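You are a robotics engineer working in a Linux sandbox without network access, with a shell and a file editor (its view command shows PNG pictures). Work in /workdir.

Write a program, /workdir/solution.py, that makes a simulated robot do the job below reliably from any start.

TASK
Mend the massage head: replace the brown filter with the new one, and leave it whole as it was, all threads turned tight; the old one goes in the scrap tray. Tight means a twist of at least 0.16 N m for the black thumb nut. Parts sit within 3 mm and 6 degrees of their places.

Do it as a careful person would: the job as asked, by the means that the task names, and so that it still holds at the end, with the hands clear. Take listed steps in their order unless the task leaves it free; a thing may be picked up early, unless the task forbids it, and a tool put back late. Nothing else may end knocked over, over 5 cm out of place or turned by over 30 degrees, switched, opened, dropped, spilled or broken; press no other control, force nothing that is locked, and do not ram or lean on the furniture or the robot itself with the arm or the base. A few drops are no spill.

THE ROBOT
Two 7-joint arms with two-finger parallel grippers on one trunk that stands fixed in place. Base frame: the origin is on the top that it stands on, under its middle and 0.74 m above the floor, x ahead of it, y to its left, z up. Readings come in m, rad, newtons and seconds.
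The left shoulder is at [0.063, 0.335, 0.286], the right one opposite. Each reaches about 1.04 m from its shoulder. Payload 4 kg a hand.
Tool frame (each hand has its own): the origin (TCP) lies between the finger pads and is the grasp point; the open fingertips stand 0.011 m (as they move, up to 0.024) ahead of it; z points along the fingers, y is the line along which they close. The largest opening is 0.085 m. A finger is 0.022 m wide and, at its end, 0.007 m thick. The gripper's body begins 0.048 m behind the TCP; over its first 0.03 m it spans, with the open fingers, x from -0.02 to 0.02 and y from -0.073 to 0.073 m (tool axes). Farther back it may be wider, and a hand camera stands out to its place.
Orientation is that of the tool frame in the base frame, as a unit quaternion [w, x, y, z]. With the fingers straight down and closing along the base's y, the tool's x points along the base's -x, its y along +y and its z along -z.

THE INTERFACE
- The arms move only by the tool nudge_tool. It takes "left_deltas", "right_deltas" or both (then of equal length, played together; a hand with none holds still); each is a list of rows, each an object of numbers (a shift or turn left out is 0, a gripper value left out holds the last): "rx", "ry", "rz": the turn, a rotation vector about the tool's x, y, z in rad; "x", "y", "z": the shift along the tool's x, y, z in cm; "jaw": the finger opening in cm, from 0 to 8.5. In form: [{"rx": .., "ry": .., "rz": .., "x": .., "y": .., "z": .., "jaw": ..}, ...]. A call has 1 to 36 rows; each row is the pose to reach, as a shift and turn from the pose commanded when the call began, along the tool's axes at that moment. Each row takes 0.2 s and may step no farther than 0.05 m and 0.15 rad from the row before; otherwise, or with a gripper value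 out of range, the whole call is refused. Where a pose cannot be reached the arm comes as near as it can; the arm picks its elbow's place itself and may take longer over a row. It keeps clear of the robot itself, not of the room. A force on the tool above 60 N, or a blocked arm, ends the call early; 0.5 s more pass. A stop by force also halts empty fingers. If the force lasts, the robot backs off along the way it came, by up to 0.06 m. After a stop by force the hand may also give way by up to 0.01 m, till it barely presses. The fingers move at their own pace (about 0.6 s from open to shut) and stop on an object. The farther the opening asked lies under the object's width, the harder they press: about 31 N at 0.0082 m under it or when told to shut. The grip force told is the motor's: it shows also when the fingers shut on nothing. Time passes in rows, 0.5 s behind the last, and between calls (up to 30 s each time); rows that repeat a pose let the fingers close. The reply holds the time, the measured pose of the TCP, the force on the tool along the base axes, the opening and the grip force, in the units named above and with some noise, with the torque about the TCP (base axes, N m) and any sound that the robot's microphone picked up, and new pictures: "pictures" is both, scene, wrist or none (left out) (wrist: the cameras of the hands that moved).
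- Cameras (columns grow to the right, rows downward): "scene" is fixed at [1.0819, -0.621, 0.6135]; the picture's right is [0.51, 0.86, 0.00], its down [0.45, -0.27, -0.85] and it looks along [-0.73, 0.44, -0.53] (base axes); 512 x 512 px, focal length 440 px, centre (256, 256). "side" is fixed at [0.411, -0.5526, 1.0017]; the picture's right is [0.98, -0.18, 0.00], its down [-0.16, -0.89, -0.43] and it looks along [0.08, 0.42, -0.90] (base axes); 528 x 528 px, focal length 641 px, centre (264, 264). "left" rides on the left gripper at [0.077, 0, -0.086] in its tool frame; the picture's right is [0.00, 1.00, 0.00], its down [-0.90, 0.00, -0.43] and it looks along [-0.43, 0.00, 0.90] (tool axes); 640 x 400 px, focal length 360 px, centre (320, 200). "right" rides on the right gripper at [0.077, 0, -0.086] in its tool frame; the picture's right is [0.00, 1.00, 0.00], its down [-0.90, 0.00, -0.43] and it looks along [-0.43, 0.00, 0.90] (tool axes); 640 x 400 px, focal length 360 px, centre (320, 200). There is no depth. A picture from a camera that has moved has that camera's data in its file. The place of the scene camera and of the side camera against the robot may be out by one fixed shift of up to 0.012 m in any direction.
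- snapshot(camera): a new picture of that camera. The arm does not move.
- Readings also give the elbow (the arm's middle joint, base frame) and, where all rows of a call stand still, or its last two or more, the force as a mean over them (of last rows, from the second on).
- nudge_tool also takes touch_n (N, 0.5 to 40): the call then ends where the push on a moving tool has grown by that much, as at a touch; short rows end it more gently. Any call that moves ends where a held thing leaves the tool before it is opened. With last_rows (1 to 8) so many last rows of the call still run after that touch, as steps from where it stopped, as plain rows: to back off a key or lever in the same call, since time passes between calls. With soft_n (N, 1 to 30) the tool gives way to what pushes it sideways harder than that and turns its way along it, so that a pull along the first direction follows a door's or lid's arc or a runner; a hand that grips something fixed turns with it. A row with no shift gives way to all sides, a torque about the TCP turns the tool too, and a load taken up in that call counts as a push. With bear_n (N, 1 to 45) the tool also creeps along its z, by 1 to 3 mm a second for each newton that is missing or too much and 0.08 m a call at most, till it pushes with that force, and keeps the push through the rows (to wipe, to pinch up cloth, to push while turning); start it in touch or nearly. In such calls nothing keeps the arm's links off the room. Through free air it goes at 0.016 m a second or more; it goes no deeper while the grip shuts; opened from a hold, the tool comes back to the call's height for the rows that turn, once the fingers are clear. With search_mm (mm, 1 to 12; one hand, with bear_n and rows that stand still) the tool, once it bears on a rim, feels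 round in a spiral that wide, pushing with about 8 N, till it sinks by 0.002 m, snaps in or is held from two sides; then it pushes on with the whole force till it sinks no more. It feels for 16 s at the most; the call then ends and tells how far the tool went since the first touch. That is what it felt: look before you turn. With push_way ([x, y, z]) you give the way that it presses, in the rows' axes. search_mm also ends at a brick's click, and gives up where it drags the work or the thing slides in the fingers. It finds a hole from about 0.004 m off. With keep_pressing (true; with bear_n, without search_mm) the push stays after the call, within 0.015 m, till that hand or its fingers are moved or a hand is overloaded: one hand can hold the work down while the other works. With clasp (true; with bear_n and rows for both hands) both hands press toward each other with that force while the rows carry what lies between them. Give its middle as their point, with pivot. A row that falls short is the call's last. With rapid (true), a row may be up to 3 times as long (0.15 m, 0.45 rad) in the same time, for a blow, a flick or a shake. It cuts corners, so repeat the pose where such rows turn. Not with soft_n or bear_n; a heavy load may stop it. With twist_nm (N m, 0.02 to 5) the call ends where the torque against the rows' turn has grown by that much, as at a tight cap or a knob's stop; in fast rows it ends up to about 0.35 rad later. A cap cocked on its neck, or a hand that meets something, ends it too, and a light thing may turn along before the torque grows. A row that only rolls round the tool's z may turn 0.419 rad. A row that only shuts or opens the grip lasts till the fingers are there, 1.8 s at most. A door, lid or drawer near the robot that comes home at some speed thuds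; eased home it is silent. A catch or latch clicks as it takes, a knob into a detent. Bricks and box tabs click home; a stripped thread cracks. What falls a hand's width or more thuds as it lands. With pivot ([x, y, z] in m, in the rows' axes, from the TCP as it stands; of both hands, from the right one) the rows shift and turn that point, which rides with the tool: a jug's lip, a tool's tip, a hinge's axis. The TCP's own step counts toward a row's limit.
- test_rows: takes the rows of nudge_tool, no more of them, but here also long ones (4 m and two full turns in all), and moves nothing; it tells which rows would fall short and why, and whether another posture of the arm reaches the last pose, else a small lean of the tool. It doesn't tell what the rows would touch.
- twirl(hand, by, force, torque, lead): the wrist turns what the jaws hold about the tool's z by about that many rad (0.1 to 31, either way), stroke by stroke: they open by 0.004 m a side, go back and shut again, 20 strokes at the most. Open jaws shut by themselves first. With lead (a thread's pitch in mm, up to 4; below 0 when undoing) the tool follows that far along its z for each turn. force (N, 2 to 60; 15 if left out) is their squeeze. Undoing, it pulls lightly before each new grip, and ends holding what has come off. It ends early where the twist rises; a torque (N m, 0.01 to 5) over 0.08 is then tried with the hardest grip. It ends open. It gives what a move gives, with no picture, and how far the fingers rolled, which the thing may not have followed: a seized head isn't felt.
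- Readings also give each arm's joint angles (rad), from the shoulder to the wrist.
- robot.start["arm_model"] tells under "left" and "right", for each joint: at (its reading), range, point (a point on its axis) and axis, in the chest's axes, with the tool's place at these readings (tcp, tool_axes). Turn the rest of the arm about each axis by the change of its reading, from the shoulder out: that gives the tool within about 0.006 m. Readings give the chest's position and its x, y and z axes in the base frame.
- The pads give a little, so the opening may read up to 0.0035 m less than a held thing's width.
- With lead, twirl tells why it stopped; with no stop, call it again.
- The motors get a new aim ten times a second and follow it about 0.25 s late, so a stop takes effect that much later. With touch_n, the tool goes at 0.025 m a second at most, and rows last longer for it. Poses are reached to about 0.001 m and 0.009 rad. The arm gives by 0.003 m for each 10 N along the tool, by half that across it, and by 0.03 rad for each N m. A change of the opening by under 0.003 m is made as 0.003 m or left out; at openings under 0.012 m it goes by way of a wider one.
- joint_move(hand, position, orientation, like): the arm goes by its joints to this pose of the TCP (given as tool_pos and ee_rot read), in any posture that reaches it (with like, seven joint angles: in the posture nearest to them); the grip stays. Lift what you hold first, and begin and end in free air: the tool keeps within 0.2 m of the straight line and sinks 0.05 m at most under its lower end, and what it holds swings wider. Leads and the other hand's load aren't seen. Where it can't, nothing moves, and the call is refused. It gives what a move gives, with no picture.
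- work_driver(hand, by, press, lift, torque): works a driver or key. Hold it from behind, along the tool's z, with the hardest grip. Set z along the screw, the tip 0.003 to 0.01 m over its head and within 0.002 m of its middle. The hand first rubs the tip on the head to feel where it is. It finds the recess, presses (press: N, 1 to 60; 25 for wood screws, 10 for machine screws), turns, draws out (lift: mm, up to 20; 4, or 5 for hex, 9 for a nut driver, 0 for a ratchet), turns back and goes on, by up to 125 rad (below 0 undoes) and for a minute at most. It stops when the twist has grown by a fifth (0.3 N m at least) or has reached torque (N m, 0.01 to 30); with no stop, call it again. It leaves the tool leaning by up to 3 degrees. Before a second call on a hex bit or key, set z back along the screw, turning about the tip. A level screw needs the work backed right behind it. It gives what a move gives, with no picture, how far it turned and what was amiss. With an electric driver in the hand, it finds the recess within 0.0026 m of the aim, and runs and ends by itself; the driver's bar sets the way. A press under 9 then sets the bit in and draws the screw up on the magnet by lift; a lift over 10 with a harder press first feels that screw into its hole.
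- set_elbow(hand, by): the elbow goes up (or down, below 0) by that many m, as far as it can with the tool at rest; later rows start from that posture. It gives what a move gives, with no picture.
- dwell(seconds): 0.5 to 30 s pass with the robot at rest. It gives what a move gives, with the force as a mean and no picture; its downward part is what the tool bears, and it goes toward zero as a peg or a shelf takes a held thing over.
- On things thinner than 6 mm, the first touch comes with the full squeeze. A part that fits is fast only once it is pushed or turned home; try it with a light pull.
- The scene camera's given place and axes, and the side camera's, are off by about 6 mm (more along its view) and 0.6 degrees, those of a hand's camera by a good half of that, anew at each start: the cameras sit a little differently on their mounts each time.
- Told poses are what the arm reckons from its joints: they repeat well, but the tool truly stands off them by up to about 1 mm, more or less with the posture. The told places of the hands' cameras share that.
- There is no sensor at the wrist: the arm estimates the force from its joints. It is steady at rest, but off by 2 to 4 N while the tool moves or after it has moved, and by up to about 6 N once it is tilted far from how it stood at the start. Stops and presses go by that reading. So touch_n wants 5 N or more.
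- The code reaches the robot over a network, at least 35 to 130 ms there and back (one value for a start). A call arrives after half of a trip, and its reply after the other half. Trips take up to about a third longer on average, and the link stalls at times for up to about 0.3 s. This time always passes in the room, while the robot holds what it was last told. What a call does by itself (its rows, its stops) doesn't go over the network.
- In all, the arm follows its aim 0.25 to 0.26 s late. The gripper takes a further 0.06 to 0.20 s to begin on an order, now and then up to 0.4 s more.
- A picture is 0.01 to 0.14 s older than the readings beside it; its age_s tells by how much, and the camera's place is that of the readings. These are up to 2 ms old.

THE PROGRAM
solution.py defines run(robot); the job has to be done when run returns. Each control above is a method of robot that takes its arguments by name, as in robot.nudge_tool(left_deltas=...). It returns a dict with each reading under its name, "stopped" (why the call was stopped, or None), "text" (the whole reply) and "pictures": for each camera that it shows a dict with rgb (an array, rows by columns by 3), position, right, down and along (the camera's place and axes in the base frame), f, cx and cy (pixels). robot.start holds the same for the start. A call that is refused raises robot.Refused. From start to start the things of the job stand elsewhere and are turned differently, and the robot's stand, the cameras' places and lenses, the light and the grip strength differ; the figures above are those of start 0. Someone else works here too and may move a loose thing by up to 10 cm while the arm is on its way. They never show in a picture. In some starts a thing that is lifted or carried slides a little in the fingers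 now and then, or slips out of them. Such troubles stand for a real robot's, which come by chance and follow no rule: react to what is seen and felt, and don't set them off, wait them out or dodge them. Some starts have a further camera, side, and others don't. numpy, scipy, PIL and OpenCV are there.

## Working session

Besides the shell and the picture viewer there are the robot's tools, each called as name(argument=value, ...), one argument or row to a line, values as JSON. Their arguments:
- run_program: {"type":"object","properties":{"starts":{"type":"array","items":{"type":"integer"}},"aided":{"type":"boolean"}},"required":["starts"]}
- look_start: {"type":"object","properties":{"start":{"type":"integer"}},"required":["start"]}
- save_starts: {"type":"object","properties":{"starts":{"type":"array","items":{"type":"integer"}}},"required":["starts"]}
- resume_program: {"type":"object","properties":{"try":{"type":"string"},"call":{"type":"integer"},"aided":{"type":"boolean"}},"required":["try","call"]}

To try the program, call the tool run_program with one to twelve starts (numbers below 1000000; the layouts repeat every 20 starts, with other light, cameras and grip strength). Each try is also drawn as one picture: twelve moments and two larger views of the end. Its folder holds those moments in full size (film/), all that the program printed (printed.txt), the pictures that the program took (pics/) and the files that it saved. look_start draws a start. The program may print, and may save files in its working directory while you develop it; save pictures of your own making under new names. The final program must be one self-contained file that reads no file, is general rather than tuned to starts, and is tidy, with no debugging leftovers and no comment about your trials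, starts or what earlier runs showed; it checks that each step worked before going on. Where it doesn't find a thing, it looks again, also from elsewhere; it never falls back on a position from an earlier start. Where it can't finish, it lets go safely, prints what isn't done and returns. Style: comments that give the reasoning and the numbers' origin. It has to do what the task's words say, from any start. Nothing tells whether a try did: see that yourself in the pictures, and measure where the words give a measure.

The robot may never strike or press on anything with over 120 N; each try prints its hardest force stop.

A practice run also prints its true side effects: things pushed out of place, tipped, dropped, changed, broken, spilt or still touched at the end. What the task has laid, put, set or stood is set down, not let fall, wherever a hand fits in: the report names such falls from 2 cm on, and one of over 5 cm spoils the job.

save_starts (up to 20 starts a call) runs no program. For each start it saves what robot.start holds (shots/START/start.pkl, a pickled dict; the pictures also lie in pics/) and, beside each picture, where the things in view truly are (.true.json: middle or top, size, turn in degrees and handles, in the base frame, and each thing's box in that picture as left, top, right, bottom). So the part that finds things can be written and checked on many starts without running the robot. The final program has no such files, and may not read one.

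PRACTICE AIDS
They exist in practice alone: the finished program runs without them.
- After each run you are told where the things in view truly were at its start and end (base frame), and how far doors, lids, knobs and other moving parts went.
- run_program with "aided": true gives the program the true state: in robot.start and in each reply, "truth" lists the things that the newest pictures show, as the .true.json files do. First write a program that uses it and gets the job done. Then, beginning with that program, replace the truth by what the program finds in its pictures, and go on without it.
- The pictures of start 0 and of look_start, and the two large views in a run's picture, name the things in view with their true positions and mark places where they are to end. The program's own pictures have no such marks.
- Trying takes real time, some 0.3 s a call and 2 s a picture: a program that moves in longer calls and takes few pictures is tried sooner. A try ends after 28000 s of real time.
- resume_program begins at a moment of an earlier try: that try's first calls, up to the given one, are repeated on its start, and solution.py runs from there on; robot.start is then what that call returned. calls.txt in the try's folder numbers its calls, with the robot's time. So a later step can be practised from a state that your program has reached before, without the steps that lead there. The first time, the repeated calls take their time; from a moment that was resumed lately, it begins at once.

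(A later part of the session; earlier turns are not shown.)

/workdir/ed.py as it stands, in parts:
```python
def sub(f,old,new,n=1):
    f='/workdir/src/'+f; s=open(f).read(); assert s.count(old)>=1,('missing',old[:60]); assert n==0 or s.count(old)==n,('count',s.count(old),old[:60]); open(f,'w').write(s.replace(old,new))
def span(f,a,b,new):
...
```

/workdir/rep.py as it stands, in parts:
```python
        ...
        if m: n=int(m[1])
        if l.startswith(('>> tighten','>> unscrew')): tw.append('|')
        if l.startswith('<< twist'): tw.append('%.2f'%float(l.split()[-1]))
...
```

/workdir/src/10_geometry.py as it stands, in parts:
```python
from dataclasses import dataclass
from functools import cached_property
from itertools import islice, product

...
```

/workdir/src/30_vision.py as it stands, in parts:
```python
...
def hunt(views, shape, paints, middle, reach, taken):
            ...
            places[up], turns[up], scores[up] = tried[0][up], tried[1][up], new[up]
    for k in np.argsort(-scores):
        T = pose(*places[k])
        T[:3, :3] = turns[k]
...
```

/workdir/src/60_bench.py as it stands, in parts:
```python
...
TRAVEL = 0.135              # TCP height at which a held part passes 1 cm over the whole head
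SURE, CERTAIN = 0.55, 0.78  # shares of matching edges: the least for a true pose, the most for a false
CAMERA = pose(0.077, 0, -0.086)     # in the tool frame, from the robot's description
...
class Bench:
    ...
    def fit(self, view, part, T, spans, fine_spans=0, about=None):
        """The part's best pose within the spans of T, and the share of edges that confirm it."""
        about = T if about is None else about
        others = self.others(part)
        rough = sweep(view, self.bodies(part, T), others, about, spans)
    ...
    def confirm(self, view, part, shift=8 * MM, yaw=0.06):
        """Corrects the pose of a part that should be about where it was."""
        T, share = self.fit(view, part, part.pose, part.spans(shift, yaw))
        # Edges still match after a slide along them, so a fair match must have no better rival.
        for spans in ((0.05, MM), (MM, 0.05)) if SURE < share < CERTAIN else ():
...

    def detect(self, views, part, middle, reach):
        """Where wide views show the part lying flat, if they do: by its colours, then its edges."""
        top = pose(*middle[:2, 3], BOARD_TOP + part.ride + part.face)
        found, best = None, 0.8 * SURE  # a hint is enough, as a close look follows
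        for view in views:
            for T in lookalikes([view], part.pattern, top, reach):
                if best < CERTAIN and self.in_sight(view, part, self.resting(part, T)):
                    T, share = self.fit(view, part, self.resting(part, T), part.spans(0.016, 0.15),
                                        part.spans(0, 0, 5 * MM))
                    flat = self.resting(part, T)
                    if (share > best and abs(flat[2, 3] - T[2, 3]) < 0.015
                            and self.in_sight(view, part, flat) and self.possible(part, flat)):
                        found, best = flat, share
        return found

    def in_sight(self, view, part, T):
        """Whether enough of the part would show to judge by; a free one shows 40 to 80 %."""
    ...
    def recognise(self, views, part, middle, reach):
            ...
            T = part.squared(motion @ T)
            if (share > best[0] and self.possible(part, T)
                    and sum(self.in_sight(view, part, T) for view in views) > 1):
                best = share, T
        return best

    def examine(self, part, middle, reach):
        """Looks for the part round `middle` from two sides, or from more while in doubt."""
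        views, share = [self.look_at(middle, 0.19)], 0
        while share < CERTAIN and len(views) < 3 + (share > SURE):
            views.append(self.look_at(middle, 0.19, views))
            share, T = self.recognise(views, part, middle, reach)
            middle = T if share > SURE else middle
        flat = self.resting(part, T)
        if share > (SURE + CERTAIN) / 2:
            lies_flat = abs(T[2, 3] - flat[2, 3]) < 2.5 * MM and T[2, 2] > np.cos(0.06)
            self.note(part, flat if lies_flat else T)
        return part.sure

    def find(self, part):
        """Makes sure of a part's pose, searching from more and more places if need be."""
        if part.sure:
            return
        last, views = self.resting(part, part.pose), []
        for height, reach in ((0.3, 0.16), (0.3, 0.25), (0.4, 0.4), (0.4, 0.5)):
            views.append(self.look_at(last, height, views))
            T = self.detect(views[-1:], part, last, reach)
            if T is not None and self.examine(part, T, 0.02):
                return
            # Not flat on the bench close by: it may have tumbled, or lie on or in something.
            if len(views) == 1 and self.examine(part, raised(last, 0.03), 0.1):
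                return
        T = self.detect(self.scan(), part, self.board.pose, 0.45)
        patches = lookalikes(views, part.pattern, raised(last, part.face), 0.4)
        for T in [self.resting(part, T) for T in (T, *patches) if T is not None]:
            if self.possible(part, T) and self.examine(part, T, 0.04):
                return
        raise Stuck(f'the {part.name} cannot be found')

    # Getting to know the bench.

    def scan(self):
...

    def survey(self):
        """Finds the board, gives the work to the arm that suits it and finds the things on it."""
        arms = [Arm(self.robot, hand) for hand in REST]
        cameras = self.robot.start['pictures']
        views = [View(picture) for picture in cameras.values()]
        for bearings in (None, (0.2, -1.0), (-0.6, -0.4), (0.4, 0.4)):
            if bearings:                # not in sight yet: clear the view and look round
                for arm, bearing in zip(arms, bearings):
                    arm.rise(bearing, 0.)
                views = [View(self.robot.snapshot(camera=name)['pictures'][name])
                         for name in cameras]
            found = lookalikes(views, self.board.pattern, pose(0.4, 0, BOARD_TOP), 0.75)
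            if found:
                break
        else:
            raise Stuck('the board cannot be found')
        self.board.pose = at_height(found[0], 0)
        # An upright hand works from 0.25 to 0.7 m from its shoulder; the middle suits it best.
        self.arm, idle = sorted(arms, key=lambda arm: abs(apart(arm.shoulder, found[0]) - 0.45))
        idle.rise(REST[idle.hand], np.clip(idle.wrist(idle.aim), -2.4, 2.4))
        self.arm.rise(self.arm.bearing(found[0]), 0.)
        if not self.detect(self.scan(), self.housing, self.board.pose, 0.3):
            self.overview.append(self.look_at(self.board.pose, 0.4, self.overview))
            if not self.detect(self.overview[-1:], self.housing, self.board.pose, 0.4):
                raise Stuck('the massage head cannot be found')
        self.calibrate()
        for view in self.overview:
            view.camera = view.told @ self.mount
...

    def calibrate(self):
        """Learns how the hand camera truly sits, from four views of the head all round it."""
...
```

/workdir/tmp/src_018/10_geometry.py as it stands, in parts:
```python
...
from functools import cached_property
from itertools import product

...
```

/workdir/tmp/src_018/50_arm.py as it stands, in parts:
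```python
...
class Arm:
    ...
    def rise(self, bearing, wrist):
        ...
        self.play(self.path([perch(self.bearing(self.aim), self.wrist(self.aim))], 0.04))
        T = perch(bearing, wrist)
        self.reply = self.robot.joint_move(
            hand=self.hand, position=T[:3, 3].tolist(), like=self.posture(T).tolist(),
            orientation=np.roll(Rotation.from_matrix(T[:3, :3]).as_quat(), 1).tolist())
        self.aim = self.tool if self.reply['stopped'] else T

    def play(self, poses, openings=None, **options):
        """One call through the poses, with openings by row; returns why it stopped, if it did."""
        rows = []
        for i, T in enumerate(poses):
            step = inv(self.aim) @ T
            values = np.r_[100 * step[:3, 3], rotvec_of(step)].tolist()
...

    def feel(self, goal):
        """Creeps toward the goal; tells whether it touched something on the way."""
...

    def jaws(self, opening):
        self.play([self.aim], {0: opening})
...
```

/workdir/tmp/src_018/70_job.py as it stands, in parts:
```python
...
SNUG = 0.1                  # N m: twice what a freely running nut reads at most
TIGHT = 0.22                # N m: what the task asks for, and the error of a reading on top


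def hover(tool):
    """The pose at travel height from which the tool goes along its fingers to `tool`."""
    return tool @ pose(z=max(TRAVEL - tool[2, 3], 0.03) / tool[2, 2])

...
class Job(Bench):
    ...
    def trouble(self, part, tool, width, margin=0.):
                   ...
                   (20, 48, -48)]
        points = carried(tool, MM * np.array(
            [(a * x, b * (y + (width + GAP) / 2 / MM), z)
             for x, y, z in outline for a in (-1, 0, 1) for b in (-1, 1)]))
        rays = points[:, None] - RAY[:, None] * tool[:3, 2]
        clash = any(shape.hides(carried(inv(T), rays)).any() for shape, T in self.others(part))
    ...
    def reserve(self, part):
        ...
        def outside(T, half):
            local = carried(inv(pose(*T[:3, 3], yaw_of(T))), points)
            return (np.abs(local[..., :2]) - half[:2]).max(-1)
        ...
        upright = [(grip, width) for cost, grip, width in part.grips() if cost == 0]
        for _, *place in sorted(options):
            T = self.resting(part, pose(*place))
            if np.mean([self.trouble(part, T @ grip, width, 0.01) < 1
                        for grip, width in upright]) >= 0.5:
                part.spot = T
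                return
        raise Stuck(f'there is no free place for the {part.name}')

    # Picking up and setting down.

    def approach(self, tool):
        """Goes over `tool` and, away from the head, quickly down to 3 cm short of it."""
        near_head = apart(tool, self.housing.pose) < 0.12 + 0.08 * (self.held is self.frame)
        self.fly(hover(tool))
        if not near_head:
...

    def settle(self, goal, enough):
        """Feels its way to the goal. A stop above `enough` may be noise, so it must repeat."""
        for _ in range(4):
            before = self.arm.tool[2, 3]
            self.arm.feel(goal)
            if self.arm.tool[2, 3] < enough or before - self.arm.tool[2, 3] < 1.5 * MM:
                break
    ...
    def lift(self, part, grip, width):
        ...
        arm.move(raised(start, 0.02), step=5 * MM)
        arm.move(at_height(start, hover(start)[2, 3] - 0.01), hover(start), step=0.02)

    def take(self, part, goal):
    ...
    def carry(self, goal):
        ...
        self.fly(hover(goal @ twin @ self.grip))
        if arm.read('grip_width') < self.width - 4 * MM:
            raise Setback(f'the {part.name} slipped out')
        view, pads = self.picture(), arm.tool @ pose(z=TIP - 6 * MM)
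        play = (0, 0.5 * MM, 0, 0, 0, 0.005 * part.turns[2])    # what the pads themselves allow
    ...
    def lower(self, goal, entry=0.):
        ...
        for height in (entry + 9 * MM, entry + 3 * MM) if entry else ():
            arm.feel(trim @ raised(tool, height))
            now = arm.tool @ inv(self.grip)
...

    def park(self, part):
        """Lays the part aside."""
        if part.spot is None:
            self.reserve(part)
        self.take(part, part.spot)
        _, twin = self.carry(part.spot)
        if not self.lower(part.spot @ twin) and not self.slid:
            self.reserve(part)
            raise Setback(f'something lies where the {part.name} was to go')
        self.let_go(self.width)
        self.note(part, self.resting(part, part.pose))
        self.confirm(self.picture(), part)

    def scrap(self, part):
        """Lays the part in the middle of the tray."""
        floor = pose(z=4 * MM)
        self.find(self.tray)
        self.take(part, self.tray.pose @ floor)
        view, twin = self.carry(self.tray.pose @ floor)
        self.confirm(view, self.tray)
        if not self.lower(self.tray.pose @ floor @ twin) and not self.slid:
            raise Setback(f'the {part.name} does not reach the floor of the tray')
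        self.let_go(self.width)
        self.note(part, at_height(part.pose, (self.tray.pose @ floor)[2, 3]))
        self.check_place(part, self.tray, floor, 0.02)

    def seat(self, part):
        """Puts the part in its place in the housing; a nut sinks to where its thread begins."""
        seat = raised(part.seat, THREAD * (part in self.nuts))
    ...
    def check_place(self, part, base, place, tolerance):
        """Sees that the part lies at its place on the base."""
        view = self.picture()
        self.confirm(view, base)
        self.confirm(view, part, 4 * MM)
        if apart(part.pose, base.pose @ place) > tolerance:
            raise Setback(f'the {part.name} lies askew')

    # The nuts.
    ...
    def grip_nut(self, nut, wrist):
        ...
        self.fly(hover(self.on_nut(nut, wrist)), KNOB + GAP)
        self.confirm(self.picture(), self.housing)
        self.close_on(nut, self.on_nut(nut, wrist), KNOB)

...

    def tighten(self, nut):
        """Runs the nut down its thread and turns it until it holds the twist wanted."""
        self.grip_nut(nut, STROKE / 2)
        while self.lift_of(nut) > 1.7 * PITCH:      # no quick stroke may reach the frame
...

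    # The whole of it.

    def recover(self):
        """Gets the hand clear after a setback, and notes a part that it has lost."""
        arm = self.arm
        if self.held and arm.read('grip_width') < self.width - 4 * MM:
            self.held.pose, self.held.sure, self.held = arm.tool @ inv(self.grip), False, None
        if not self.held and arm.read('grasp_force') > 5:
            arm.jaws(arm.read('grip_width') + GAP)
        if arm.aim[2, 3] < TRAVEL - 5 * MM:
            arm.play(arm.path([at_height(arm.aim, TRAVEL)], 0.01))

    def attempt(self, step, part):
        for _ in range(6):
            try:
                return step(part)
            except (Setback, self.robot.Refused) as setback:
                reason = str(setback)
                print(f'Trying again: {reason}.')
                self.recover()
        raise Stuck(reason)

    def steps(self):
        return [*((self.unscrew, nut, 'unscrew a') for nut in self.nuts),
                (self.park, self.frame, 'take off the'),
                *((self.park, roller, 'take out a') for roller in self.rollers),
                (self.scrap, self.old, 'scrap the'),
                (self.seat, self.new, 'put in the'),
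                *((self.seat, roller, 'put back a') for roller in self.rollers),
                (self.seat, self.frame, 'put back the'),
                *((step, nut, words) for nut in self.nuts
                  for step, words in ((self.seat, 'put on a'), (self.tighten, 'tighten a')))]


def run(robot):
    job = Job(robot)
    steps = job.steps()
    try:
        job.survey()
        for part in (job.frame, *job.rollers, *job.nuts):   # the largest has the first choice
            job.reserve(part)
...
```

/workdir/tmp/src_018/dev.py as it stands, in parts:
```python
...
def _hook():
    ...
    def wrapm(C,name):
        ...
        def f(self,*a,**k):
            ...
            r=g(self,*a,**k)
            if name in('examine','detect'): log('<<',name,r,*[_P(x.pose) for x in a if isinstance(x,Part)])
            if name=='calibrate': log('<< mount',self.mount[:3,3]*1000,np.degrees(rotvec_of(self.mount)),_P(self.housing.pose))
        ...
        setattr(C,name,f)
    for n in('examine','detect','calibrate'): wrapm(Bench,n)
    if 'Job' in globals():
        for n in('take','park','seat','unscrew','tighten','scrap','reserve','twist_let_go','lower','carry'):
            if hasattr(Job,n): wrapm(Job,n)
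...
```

```bash
cd /workdir && cat > tmp/e.py <<'E'
from ed import *
span('60_bench.py','    def detect(','    def in_sight','''    def detect(self, views, part, middle, reach):
        """The pose, if any, at which wide views show the part lying flat: by colour, then edges."""
        top = pose(*middle[:2, 3], BOARD_TOP + part.ride + part.face)
        found, best = [], 0.8 * SURE    # a hint is enough, as a close look follows
        for view in views:
            for T in lookalikes([view], part.pattern, top, reach):
                if best < CERTAIN and self.in_sight(view, part, self.resting(part, T)):
                    T, share = self.fit(view, part, self.resting(part, T), part.spans(0.016, 0.15),
                                        part.spans(0, 0, 5 * MM))
                    flat = self.resting(part, T)
                    if (share > best and abs(flat[2, 3] - T[2, 3]) < 0.015
                            and self.in_sight(view, part, flat) and self.possible(part, flat)):
                        found, best = [flat], share
        return found

''')
span('60_bench.py','    def examine(','    # Getting to know','''    def examine(self, part, middle, reach):
        """Looks for the part round `middle` from two sides, or from more while in doubt."""
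        views, share = [self.look_at(middle, 0.19)], 0
        while share < CERTAIN and len(views) < 3 + (share > SURE):
            views.append(self.look_at(middle, 0.19, views))
            share, T = self.recognise(views, part, middle, reach)
            middle = T if share > SURE else middle
        flat = self.resting(part, T)
        if share > SURE and abs(T[2, 3] - flat[2, 3]) < 2.5 * MM and T[2, 2] > np.cos(0.06):
            self.note(part, flat)
        elif share > SURE + 0.08:       # among so many free poses a false one matches better
            self.note(part, T)
        return part.sure

    def leads(self, part):
        """Yields (pose, reach) of places worth a close look, as more and wider views show them."""
        last, views = self.resting(part, part.pose), []
        for height, reach in ((0.3, 0.16), (0.3, 0.25), (0.4, 0.4), (0.4, 0.5)):
            views.append(self.look_at(last, height, views))
            yield from product(self.detect(views[-1:], part, last, reach), [0.02])
            if len(views) == 1:         # it may have tumbled, or fallen onto or into something
                yield raised(last, 0.03), 0.1
        yield from product(self.detect(self.scan(), part, self.board.pose, 0.45), [0.02])
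        for T in lookalikes(views + self.overview, part.pattern, raised(last, part.face), 0.5):
            if self.possible(part, self.resting(part, T)):
                yield self.resting(part, T), 0.04
        if part.holds:
            yield from ((raised(base.pose, 0.02), 0.08) for base in (self.housing, self.tray))

    def find(self, part):
        """Makes sure of a part's pose."""
        if not (part.sure or any(self.examine(part, *lead) for lead in self.leads(part))):
            raise Stuck(f'the {part.name} cannot be found')

''')
sub('60_bench.py','''        T, share = self.fit(view, part, part.pose, part.spans(shift, yaw))
''','''        T, share = self.fit(view, part, part.pose, part.spans(shift, yaw))
''')
sub('60_bench.py','''        about = T if about is None else about
''','''        about = level(T) if about is None else about
''')
span('60_bench.py','    def survey(','        arms = [','''    def choose_arm(self):
        """Finds the board, gives the work to the arm that suits it and parks the other."""
''')
span('60_bench.py','        if not self.detect(self.scan(), self.housing','    def calibrate','''
    def survey(self):
        """Finds the things on the board."""
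        board, head = self.board, self.housing
        found = self.detect(self.scan(), head, board.pose, 0.3)
        while not found:
            if len(self.overview) > 5:
                raise Stuck('the massage head cannot be found')
            self.overview.append(self.look_at(board.pose, 0.4, self.overview))
            found = self.detect(self.overview[-1:], head, board.pose, 0.4)
        self.note(head, *found)
        self.calibrate()
        for view in self.overview:
            view.camera = view.told @ self.mount
        found = lookalikes(self.overview, board.pattern, raised(board.pose, BOARD_TOP), 0.45)
        T, spans = at_height([*found, board.pose][0], 0), board.spans(0.02, 0.06)
        for view in self.overview:
            T = self.fit(view, board, T, spans)[0]
        self.note(board, refine(self.overview, [(BOARD, T)], [], T, spans)[0] @ T)
        for part in (self.tray, self.new):
            part.pose, part.sure = board.pose, False
            for T in self.detect(self.overview, part, board.pose, 0.4):
                self.note(part, T)
            self.find(part)
        self.new.sure = False           # it may lie aslant over the board's edge

''')
span('50_arm.py','        T = perch(bearing, wrist)','    def play','''        T = perch(bearing, wrist)
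        try:
            self.reply = self.robot.joint_move(
                hand=self.hand, position=T[:3, 3].tolist(), like=self.posture(T).tolist(),
                orientation=np.roll(Rotation.from_matrix(T[:3, :3]).as_quat(), 1).tolist())
            self.aim = self.tool if self.reply['stopped'] else T
        except self.robot.Refused:      # then in the posture that the arm has
            for between in np.linspace(self.bearing(self.aim), bearing, 5):
                self.play(self.path([perch(between, self.wrist(self.aim))], 0.04))

''')
E
./py tmp/e.py; grep -n "grips()\|\.paints\|\.holds" src/[1-7]0*.py | cut -c1-150
```

```text
src/20_shapes.py:77:        probes = [self.holds(rows[:, 0] + 0.2 * MM * (a * rows[:, 2] + b * rows[:, 3]))
src/20_shapes.py:85:        self.bulk = cloud[self.holds(cloud)]
src/20_shapes.py:90:            inside[solid.holds(points)] = not solid.cut
src/20_shapes.py:96:        near[near] = self.holds(rays[near])
src/30_vision.py:244:            for point in shape.bulk[solid.holds(shape.bulk)][:12]]
src/40_parts.py:48:        for (place, width), twin, lean in product(self.holds, self.twins, self.leans):
src/40_parts.py:53:            yield (10 * abs(lean) + 4 * (width != self.holds[0][1]),
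src/60_bench.py:59:            shape.holds(carried(inv(place), bulk)).sum() <= 0.03 * len(bulk)
src/60_bench.py:147:        if part.paints:
src/60_bench.py:149:            guesses += islice((T for T in hunt(views, part.shape, part.paints, middle, reach, taken)
src/60_bench.py:186:        if part.holds:
src/70_job.py:49:        for cost, grip, width in part.grips():
src/70_job.py:76:            gap = 0.02 if other.holds else 0.012    # a finger must fit in beside a loose part
src/70_job.py:94:        upright = [(grip, width) for cost, grip, width in part.grips() if cost == 0]
src/70_job.py:239:            upright = tilt_of(self.grip) < 0.1 and self.width == part.holds[0][1]
src/70_job.py:266:        return (pose(*nut.pose[:3, 3], self.arm.bearing(nut.pose) + wrist) @ nut.holds[0][0]
```

```bash
cd /workdir && cat > tmp/e.py <<'E'
from ed import *
sub('60_bench.py','''            if (share > best[0] and self.possible(part, T)
                    and sum(self.in_sight(view, part, T) for view in views) > 1):
                best = share, T
        return best
''','''            if (share > best[0] and self.possible(part, T) and not self.mixed_up(views, part, T)
                    and sum(self.in_sight(view, part, T) for view in views) > 1):
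                best = share, T
        return best

    def mixed_up(self, views, part, T):
        """Whether one filter is being taken for the other; only their pleats' colour differs."""
        _, colours = plan(views, T @ pose(z=7 * MM), 0.02, 2 * MM)
        return part.shape is FILTER and (colours[..., BROWN].mean() > 0.2) != (part is self.old)
''')
sub('70_job.py','''        points = carried(tool, MM * np.array(
            [(a * x, b * (y + (width + GAP) / 2 / MM), z)
             for x, y, z in outline for a in (-1, 0, 1) for b in (-1, 1)]))
''','''        fingers = MM * np.array([(a * x, b * (y + (width + GAP) / 2 / MM), z)
                                 for x, y, z in outline for a in (-1, 0, 1) for b in (-1, 1)])
        camera = CAMERA[:3, 3] + list(product((-0.02, 0.02), repeat=3))
        points = carried(tool, np.r_[fingers, camera])
''')
sub('70_job.py','for cost, grip, width in part.grips():','for cost, grip, width in part.grips(part.pose):')
sub('70_job.py','for cost, grip, width in part.grips() if','for cost, grip, width in part.grips(pose()) if')
sub('70_job.py','inv(pose(*T[:3, 3], yaw_of(T)))','inv(level(T))')
sub('70_job.py','''        arm.move(at_height(start, hover(start)[2, 3] - 0.01), hover(start), step=0.02)
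''','''        # A part that lay aslant hangs lower until the hand has turned it level.
        sag = 2 * np.abs(part.pose[2, :2]) @ part.shape.high[:2]
        arm.move(at_height(start, hover(start)[2, 3] + sag), step=0.02)
''')
span('70_job.py','    def park(','    def scrap','''    def park(self, part):
        """Lays the part aside."""
        self.find(self.housing if part.seated else part)
        if part.spot is None or not self.suits(part, part.spot):
            self.reserve(part)
        self.take(part, part.spot)
        if self.grip[2, 2] > 0:
            self.turn_over(part)
            self.take(part, part.spot)
        _, twin = self.carry(part.spot)
        if not self.lower(part.spot @ twin) and not self.slid:
            self.reserve(part)
            raise Setback(f'something lies where the {part.name} was to go')
        self.let_go(self.width)
        self.note(part, self.resting(part, part.pose))
        self.confirm(self.picture(), part)

    def turn_over(self, nut):
        """Lays a nut that stood on its head on its side; one grip turns it by a quarter only."""
        goal = min((raised(nut.spot @ twin, KNOB / 2) @ turn(y=PI / 2) for twin in nut.twins),
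                   key=lambda T: self.best_turn(nut, T, self.grip, KNOB, self.arm.aim)[0])
        self.lower(goal @ self.carry(goal)[1])
        self.let_go(KNOB)
        nut.sure = False

''')
span('70_job.py','        upright = [(grip','    # Picking up','''        for _, *place in sorted(options):
            T = self.resting(part, pose(*place))
            if self.suits(part, T):
                part.spot = T
                return
        raise Stuck(f'there is no free place for the {part.name}')

    def suits(self, part, T):
        """Whether the part has room at T, and an upright hand has for half of its grips."""
        return self.possible(part, T) and np.mean(
            [self.trouble(part, T @ grip, width, 0.01) < 1
             for cost, grip, width in part.grips(T) if cost == 0]) >= 0.5

''')
E
./py tmp/e.py; cat > tmp/t.py <<'E'
from vt import *
J=jobat('runs/018_start53/c020.pkl')
for p in (J.frame,*J.rollers,*J.nuts):
    t=time.time(); J.reserve(p); print(p.name,P(p.spot),round(time.time()-t,2))
for p in (J.frame,*J.rollers,*J.nuts):
    t=time.time(); print(J.suits(p,p.spot),round(time.time()-t,3)); g,w=J.best_grip(p,p.spot); print(P(g),w,round(time.time()-t,3))
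for p in J.parts: print(p.name,len(p.shape.bulk),J.possible(p,p.pose))
E
./py tmp/t.py
```

```text
frame [570.7  197.57   8.     0.     0.    36.28] 0.04
roller [444.01 248.46  22.     0.     0.    36.28] 0.05
roller [265.81 112.68  22.     0.     0.    36.28] 0.05
thumb nut [383.27  20.27   8.     0.     0.    36.28] 0.68
thumb nut [238.1   62.56   8.     0.     0.    36.28] 0.35
True 0.006
[  0.   41.   29.5 180.   -0.   -0. ] 0.008 0.046
True 0.004
[   0.     -0.     15.5   127.28 -127.28   -0.  ] 0.028 0.014
True 0.003
[   0.      0.     15.5   127.28 -127.28   -0.  ] 0.028 0.014
True 0.013
[   0.      0.     29.5   127.28 -127.28   -0.  ] 0.026000000000000002 0.143
True 0.016
[  0.    -0.    29.5  155.88 -90.    -0.  ] 0.026000000000000002 0.157
board 394 True
massage head 719 True
scrap tray 0 True
thumb nut 1312 True
thumb nut 1312 True
frame 282 True
roller 1498 True
roller 1498 True
brown filter 749 True
new filter 749 True
```

```bash
cd /workdir && cat > tmp/e.py <<'E'
from ed import *
sub('10_geometry.py','from dataclasses import','from contextlib import suppress\nfrom dataclasses import')
sub('70_job.py','''TIGHT = 0.22 ''','''TIGHT = 0.22 ''')
sub('70_job.py','''

def hover(tool):''','''TRAY_FLOOR = pose(z=4 * MM)


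def hover(tool):''')
sub('70_job.py','''    def settle(self, goal, enough):
        """Feels its way to the goal. A stop above `enough` may be noise, so it must repeat."""
        for _ in range(4):
            before = self.arm.tool[2, 3]
            self.arm.feel(goal)
''','''    def dropped(self):
        """Whether the jaws have shut farther than their pads' give of 3.5 mm explains."""
        return self.held and self.arm.read('grip_width') < self.width - 4 * MM

    def feel(self, goal):
        """Creeps toward the goal until it touches something."""
        self.arm.play(self.arm.path([goal], 4 * MM), touch_n=6)
        if self.dropped():
            raise Setback(f'the {self.held.name} slipped out')

    def settle(self, goal, enough):
        """Feels its way to the goal. A stop above `enough` may be noise, so it must repeat."""
        for _ in range(4):
            before = self.arm.tool[2, 3]
            self.feel(goal)
''')
span('50_arm.py','    def feel(','    def jaws','')
sub('70_job.py','            arm.feel(trim @','            self.feel(trim @')
sub('70_job.py','''        if arm.read('grip_width') < self.width - 4 * MM:
            raise Setback(f'the {part.name} slipped out')
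''','''        if self.dropped():
            raise Setback(f'the {part.name} slipped out')
''')
span('70_job.py','    def scrap(','    def seat(','''    def scrap(self, part):
        """Lays the part in the middle of the tray."""
        tray = self.tray
        self.find(tray)
        self.take(part, tray.pose @ TRAY_FLOOR)
        view, twin = self.carry(tray.pose @ TRAY_FLOOR)
        self.confirm(view, tray)
        if not self.lower(tray.pose @ TRAY_FLOOR @ twin) and not self.slid:
            tray.sure = False
            raise Setback(f'the {part.name} does not reach the floor of the tray')
        self.let_go(self.width)
        self.note(part, at_height(level(part.pose), (tray.pose @ TRAY_FLOOR)[2, 3]))
        self.check_place(part, tray, TRAY_FLOOR, 0.02)

''')
sub('70_job.py','''        if apart(part.pose, base.pose @ place) > tolerance:
            raise''','''        if apart(part.pose, base.pose @ place) > tolerance:
            part.sure = False
            raise''')
sub('70_job.py','''        self.confirm(self.picture(), self.housing)
        self.close_on(nut,''','''        view = self.picture()
        self.confirm(view, self.housing)
        nut.seated = nut.sure = self.fit(view, nut, nut.pose, nut.spans(4 * MM, 0))[1] > SURE
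        if not nut.seated:
            raise Setback('the thumb nut is not on its stud')
        self.close_on(nut,''')
sub('70_job.py','''    def tighten(self, nut):
        """Runs the nut down its thread and turns it until it holds the twist wanted."""
''','''    def screw_on(self, nut):
        """Sets the nut on its stud, runs it down and turns it until it holds the twist wanted."""
        if not nut.seated:
            self.seat(nut)
''')
span('70_job.py','    # The whole of it.',None,'''    # The whole of it.

    def prepare(self):
        self.survey()
        for part in (self.frame, *self.rollers, *self.nuts):    # the largest has the first choice
            self.reserve(part)

    def inspect(self):
        """A last look at the old filter in the tray and at all that shows of the head."""
        if not self.old.sure:
            self.scrap(self.old)
        self.find(self.tray)
        self.look_at(self.tray.pose, CLOSE)
        self.check_place(self.old, self.tray, TRAY_FLOOR, 0.02)
        self.find(self.housing)
        self.look_at(self.frame.pose, CLOSE)
        for part in (self.frame, *self.rollers, *self.nuts):
            self.check_place(part, self.housing, part.seat, 3 * MM)

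    def steps(self):
        """Rows of: what the step does in words, its method and that method's arguments."""
        nuts, rollers = list(enumerate(self.nuts, 1)), list(enumerate(self.rollers, 1))
        return [('find the things', self.prepare),
                *((f'unscrew nut {k}', self.unscrew, nut) for k, nut in nuts),
                ('take off the frame', self.park, self.frame),
                *((f'take out roller {k}', self.park, roller) for k, roller in rollers),
                ('lay the brown filter in the tray', self.scrap, self.old),
                ('put in the new filter', self.seat, self.new),
                *((f'put back roller {k}', self.seat, roller) for k, roller in rollers),
                ('put back the frame', self.seat, self.frame),
                *((f'screw nut {k} on tight', self.screw_on, nut) for k, nut in nuts),
                ('check the result', self.inspect)]

    def recover(self):
        """Gets the hand clear after a setback, and notes a part that it has lost."""
        arm = self.arm
        if self.dropped():
            self.held.pose, self.held.sure, self.held = arm.tool @ inv(self.grip), False, None
        if not self.held and arm.read('grasp_force') > 5:
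            arm.jaws(arm.read('grip_width') + GAP)
        if arm.aim[2, 3] < TRAVEL - 5 * MM:
            arm.play(arm.path([at_height(arm.aim, TRAVEL)], 0.01))

    def attempt(self, step, *arguments):
        for _ in range(6):
            try:
                return step(*arguments)
            except (Setback, self.robot.Refused) as setback:
                reason = str(setback).rstrip('.')
                print(f'Setback: {reason}.')
                self.recover()
        raise Stuck(reason)

    def withdraw(self):
        """Sets down what the hand still holds, at its spot or else right below, and lifts it clear."""
        arm, errors = self.arm, (Stuck, Setback, self.robot.Refused)
        with suppress(*errors):
            if self.held:
                self.park(self.held)
        with suppress(*errors):
            self.recover()
            if self.held:
                arm.move(at_height(arm.aim, TRAVEL))
                self.settle(at_height(arm.aim, TIP), TIP + 2 * MM)
                self.let_go(self.width)
            arm.move(at_height(arm.aim, 0.3))


def run(robot):
    job = Job(robot)
    steps = job.steps()
    try:
        job.choose_arm()
        while steps:
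            job.attempt(*steps[0][1:])
            steps.pop(0)
        print('Done: the new filter is in, both nuts are tight and the old filter is in the tray.')
    except (Stuck, robot.Refused) as reason:
        print(f'Stopped: {reason}. Not done: {", ".join(step[0] for step in steps)}.')
    finally:
        if job.arm:
            job.withdraw()
''')
sub('60_bench.py','''SURE, CERTAIN =''','''CLOSE = 0.19                # the camera's height over a thing for a close look: 0.6 mm a pixel
SURE, CERTAIN =''')
sub('60_bench.py','middle, 0.19','middle, CLOSE',2)
sub('dev.py',"'unscrew','tighten',","'unscrew','screw_on','inspect','withdraw','turn_over',")
sub('dev.py',"""            if name in('examine','detect'): log('<<',name,r,*[_P(x.pose) for x in a if isinstance(x,Part)])""","""            if name=='examine': log('<<',name,r,_P(a[0].pose),round(a[0].pose[2,2],2))
            if name=='detect': log('<<',name,*map(_P,r))
            if name=='recognise': log('<<',name,round(r[0],2),_P(r[1]))""")
sub('dev.py',"for n in('examine','detect','calibrate')","for n in('examine','detect','calibrate','recognise')")
E
./py tmp/e.py; sed -i "s/'>> tighten'/'>> screw_on'/" rep.py
cat > tmp/t.py <<'E'
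from vt import *
MK={'roller':lambda:make_roller(0),'thumb nut':lambda:make_nut(0),'frame':make_frame,'new filter':lambda:make_filter('new filter',PLAIN,False)}
def test(r,ns,names,mid,last,present):
    J=jobat(f'runs/{r}/c{last:03d}.pkl'); views=[V(f'runs/{r}/c{n:03d}.pkl',J.mount) for n in ns]
    for nm in names:
        if present: p=[q for q in J.parts if q.name==nm][0]; m=pose(.02,-.02)@level(p.pose)
        else: p=MK[nm]() if nm in MK else J.old; p.seated=False; m=p.pose=getattr(J,mid).pose
        if not present and mid=='new': J.new.sure=False
        if not p.paints: m=pose(.006,-.005)@p.pose
        t=time.time(); s,T=J.recognise(views,p,m,.1)
        print(r,ns,nm,'present' if present else 'absent',round(time.time()-t,1),round(s,2),P(inv(p.pose)@T))
r,h,r2,f,l=('017_start42',(12,14,18),'017_start42',(148,150),152) if sys.argv[1]=='a' else ('018_start53',(16,18,12),'018_start47',(153,155),157)
for ns in(h,h[:2]):
    test(r,ns,('roller','thumb nut','new filter','brown filter'),'housing',20,False)
    test(r,ns,('roller','thumb nut','frame','massage head'),'housing',20,True)
test(r2,f,('roller','thumb nut','frame','brown filter'),'new',l,False)
test(r2,f,('new filter',),'new',l,True)
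E
./py tmp/t.py a > tmp/o1 2>&1 & ./py tmp/t.py b > tmp/o2 2>&1; wait; cat tmp/o1 tmp/o2
```

```text
017_start42 (12, 14, 18) roller absent 2.9 0 [ 0. -0.  0.  0.  0. -0.]
017_start42 (12, 14, 18) thumb nut absent 2.5 0.45 [  3.08  16.96  49.84 -45.79 -45.71 -81.4 ]
017_start42 (12, 14, 18) new filter absent 2.8 0 [ 0. -0.  0.  0.  0. -0.]
017_start42 (12, 14, 18) brown filter absent 2.8 0.58 [-6.86 -1.4  19.54 -1.74 18.45  0.05]
017_start42 (12, 14, 18) roller present 3.0 0.84 [ 0.11 -0.01  0.37 -0.71 -0.    0.21]
017_start42 (12, 14, 18) thumb nut present 2.7 0.93 [ -0.54   0.01  -0.4    1.44  -0.19 164.96]
017_start42 (12, 14, 18) frame present 4.6 0.87 [ -0.05   0.03  -0.07  -0.31   0.17 180.  ]
017_start42 (12, 14, 18) massage head present 4.3 0.81 [ 0.07 -0.04  0.11  0.   -0.11  0.01]
017_start42 (12, 14) roller absent 2.0 0.4 [ -2.29  -3.66  91.63 -39.27 -19.18  49.62]
017_start42 (12, 14) thumb nut absent 1.8 0.55 [  1.56  17.48  48.17 -47.05 -47.47 -80.24]
017_start42 (12, 14) new filter absent 1.8 0 [ 0. -0.  0.  0.  0. -0.]
017_start42 (12, 14) brown filter absent 1.9 0.62 [  6.64  -2.5   17.3  -26.97   6.6  177.7 ]
017_start42 (12, 14) roller present 2.1 0.85 [   0.06   -0.12    0.37    0.     -0.71 -179.73]
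017_start42 (12, 14) thumb nut present 1.8 0.92 [ -0.6    0.11  -0.55   1.21  -0.29 153.43]
017_start42 (12, 14) frame present 3.5 0.84 [  -0.11    0.11   -0.25    0.07   -0.06 -179.97]
017_start42 (12, 14) massage head present 2.7 0.8 [-0.1   0.04 -0.11  0.01 -0.02  0.02]
017_start42 (148, 150) roller absent 2.3 0 [-0.  0.  0. -0. -0. -0.]
017_start42 (148, 150) thumb nut absent 1.7 0.68 [  7.46  15.93  41.36 129.48  -7.15 119.81]
017_start42 (148, 150) frame absent 3.6 0.38 [ 96.2   13.21  35.53 -20.01  -0.61 165.87]
017_start42 (148, 150) brown filter absent 2.0 0 [-0.  0.  0. -0. -0. -0.]
017_start42 (148, 150) new filter present 2.3 0.87 [   0.16   -0.34   -1.      3.81   -0.42 -179.59]
018_start53 (16, 18, 12) roller absent 3.1 0.33 [ -8.31  -2.34  85.25 -30.86 -31.45  87.08]
018_start53 (16, 18, 12) thumb nut absent 2.6 0.57 [ -0.19  16.05  45.22 -68.79 -68.38 -70.01]
018_start53 (16, 18, 12) new filter absent 2.8 0 [ 0.  0.  0.  0.  0. -0.]
018_start53 (16, 18, 12) brown filter absent 2.8 0.59 [  7.9   -0.51  15.61 -28.4   -2.54 173.15]
018_start53 (16, 18, 12) roller present 3.1 0.82 [ -0.07  -0.06   0.27  -0.    -0.77 179.91]
018_start53 (16, 18, 12) thumb nut present 2.7 0.9 [ -0.29  -0.2    0.02   2.04  -0.19 169.24]
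018_start53 (16, 18, 12) frame present 4.5 0.9 [-0.08 -0.12 -0.4   0.34  0.32 -0.02]
018_start53 (16, 18, 12) massage head present 4.3 0.82 [-0.37  0.09 -0.14  0.21  0.24 -0.02]
018_start53 (16, 18) roller absent 2.1 0 [ 0.  0.  0.  0.  0. -0.]
018_start53 (16, 18) thumb nut absent 1.8 0.55 [ -5.82  13.34  78.57 -62.77 -53.43 -83.75]
018_start53 (16, 18) new filter absent 1.9 0 [ 0.  0.  0.  0.  0. -0.]
018_start53 (16, 18) brown filter absent 1.9 0.36 [-16.97   1.06  33.1   86.08  82.11  62.21]
018_start53 (16, 18) roller present 2.2 0.82 [  0.6   -0.22   1.25  -0.    -1.15 179.7 ]
018_start53 (16, 18) thumb nut present 1.8 0.89 [  -0.78   -0.22   -0.41   -2.3    -0.09 -175.5 ]
018_start53 (16, 18) frame present 3.1 0.35 [ -0.17 -16.26  -0.68  -0.19   0.47  -0.04]
018_start53 (16, 18) massage head present 2.7 0.83 [-0.2   0.01 -0.01  0.23  0.05 -0.04]
018_start47 (153, 155) roller absent 2.1 0.37 [ 4.07 12.41  2.75  1.83 -0.   -0.21]
018_start47 (153, 155) thumb nut absent 1.8 0.41 [ -4.62  -2.35  -0.4    7.24  -3.4  129.56]
018_start47 (153, 155) frame absent 3.4 0.07 [15.2  14.09  2.93 -1.49 -3.19 -0.84]
018_start47 (153, 155) brown filter absent 2.1 0 [ 0.  0.  0.  0.  0. -0.]
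018_start47 (153, 155) new filter present 2.2 0.88 [  0.06  -0.01   0.1    1.24   0.12 179.9 ]
```

```bash
cd /workdir && cat > tmp/e.py <<'E'
from ed import *
sub('60_bench.py','''            guesses += islice((T for T in hunt(views, part.shape, part.paints, middle, reach, taken)
                               if self.possible(part, T)), 4)
''','''            guesses += hunt(views, part.shape, part.paints, middle, reach, taken)
''')
sub('10_geometry.py','import islice, product','import product')
sub('30_vision.py','    for k in np.argsort(-scores):\n        T = pose(*places[k])','    for k in np.argsort(-scores)[:6]:\n        T = pose(*places[k])')
span('60_bench.py','        flat = self.resting(part, T)\n        if share > SURE and abs','        return part.sure\n\n    def leads','''        flat = self.resting(part, T)
        if share > SURE and np.abs(carried(T - flat, part.shape.creases[:, 0])).max() < 3 * MM:
            self.note(part, flat)
        elif share > (SURE + CERTAIN) / 2:  # among so many free poses a false one matches better
            self.note(part, T)
''')
# fault injection for practice: open the jaws part way through a carry
open('src/inject.py','w').write('''
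def _inject():
    todo=dict(_DROPS); move=Arm.move
    def m(self,*goals,opening=None,step=0.04):
        J=_B[0]
        if J.held and len(goals)==3:
            key=J.parts.index(J.held)
            if todo.get(key):
                share=todo[key].pop(0)
                if share is not None:
                    poses=self.path(goals,step); k=max(1,min(36,int(share*len(poses))))
                    self.play(poses[:k],{max(0,k-2):J.width+.012}); self.play([self.aim]*3)
                    log('PRINT injected drop',J.held.name,_P(self.tool@inv(J.grip)))
                    self.jaws(0); raise Setback('injected')
        return move(self,*goals,opening=opening,step=step)
    Arm.move=m
_inject()
''')
E
./py tmp/e.py; (cat src/[1-7]0_*.py src/dev.py; echo "_DROPS={3:[.6,None,.99],4:[.1],5:[.8],6:[.7],7:[.15],8:[.6],9:[.8]}"; cat src/inject.py) > solution.py
```

```text
(no output)
```

run_program(
  starts=[61,68],
  aided=true,
)

```text
start 61: the program ran to its end; ended at 239 s after 110 calls; force stops 0; side effects: none; picture: runs/019_start61/film.png
truly, at the start (base frame, m): massage head middle [0.473, -0.22, 0.043], turned 8.0 degrees; new filter middle [0.264, -0.237, 0.019], turned 69.0 degrees; green roller middle [0.451, -0.236, 0.055], turned 8.0 degrees; green roller middle [0.498, -0.229, 0.055], turned 8.0 degrees; grey sealing frame middle [0.474, -0.233, 0.069], turned 8.0 degrees; black thumb nut middle [0.405, -0.242, 0.075], turned 8.0 degrees; black thumb nut middle [0.544, -0.223, 0.075], turned 8.0 degrees; brown filter middle [0.474, -0.233, 0.027], turned 8.0 degrees; scrap tray top [0.646, -0.159, 0.012], turned 0.0 degrees; scrap tray middle [0.646, -0.159, 0.019], turned 0.0 degrees; service leaflet middle [0.459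, 0.264, 0.133], turned 0.0 degrees; service board middle [0.456, -0.205, 0.004], turned 0.0 degrees
truly, at the end (base frame, m): massage head middle [0.472, -0.219, 0.043], turned 8.0 degrees; new filter middle [0.264, -0.237, 0.019], turned 69.0 degrees; green roller middle [0.45, -0.236, 0.055], turned 8.0 degrees; green roller middle [0.498, -0.229, 0.054], turned 8.0 degrees; grey sealing frame middle [0.473, -0.232, 0.069], turned 8.0 degrees; black thumb nut middle [0.43, -0.249, 0.069], turned -172.0 degrees; black thumb nut middle [0.543, -0.222, 0.075], turned 8.0 degrees; brown filter middle [0.473, -0.232, 0.027], turned 8.0 degrees; scrap tray top [0.646, -0.159, 0.012], turned 1.0 degrees; service board middle [0.456, -0.205, 0.004], turned 1.0 degrees; service leaflet middle [0.459, 0.264, 0.133], turned 0.0 degrees; scrap tray middle [0.646, -0.159, 0.019], turned 1.0 degrees
Setback: injected.
Setback: injected.
Setback: the rows must be a list of 1 to 36 entries.
Setback: the rows must be a list of 1 to 36 entries.
Setback: the rows must be a list of 1 to 36 entries.
Setback: the rows must be a list of 1 to 36 entries.
Stopped: the rows must be a list of 1 to 36 entries. Not done: unscrew nut 1, unscrew nut 2, take off the frame, take out roller 1, take out roller 2, lay the brown filter in the tray, put in the new filter, put back roller 1, put back roller 2, put back the frame, screw nut 1 on tight, screw nut 2 on tight, check the result.

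start 68: the program ran to its end; ended at 282 s after 115 calls; force stops 0; side effects: none; picture: runs/019_start68/film.png
truly, at the start (base frame, m): massage head middle [0.268, -0.091, 0.043], turned 92.0 degrees; new filter middle [0.293, -0.287, 0.019], turned 22.0 degrees; green roller middle [0.282, -0.115, 0.055], turned 92.0 degrees; green roller middle [0.28, -0.067, 0.055], turned 92.0 degrees; grey sealing frame middle [0.281, -0.091, 0.069], turned 92.0 degrees; black thumb nut middle [0.284, -0.161, 0.075], turned 92.0 degrees; black thumb nut middle [0.279, -0.021, 0.075], turned 92.0 degrees; brown filter middle [0.281, -0.091, 0.027], turned 92.0 degrees; scrap tray top [0.225, 0.091, 0.012], turned 87.0 degrees; scrap tray middle [0.225, 0.091, 0.019], turned 87.0 degrees; service board middle [0.261, -0.101, 0.004], turned 87.0 degrees
truly, at the end (base frame, m): massage head middle [0.268, -0.091, 0.043], turned 92.0 degrees; new filter middle [0.293, -0.287, 0.019], turned 22.0 degrees; green roller middle [0.282, -0.115, 0.054], turned 93.0 degrees; green roller middle [0.281, -0.066, 0.055], turned 92.0 degrees; grey sealing frame middle [0.281, -0.091, 0.069], turned 92.0 degrees; black thumb nut middle [0.26, -0.09, 0.069], turned -96.0 degrees; black thumb nut middle [0.279, -0.021, 0.075], turned 92.0 degrees; brown filter middle [0.282, -0.09, 0.027], turned 92.0 degrees; scrap tray top [0.225, 0.091, 0.012], turned 87.0 degrees; service board middle [0.261, -0.101, 0.004], turned 87.0 degrees; scrap tray middle [0.225, 0.091, 0.019], turned 87.0 degrees
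Setback: injected.
Setback: the fingers missed the thumb nut.
Setback: the fingers missed the thumb nut.
Setback: the fingers missed the thumb nut.
Setback: the fingers missed the thumb nut.
Setback: the fingers missed the thumb nut.
Stopped: the fingers missed the thumb nut. Not done: unscrew nut 1, unscrew nut 2, take off the frame, take out roller 1, take out roller 2, lay the brown filter in the tray, put in the new filter, put back roller 1, put back roller 2, put back the frame, screw nut 1 on tight, screw nut 2 on tight, check the result.
```

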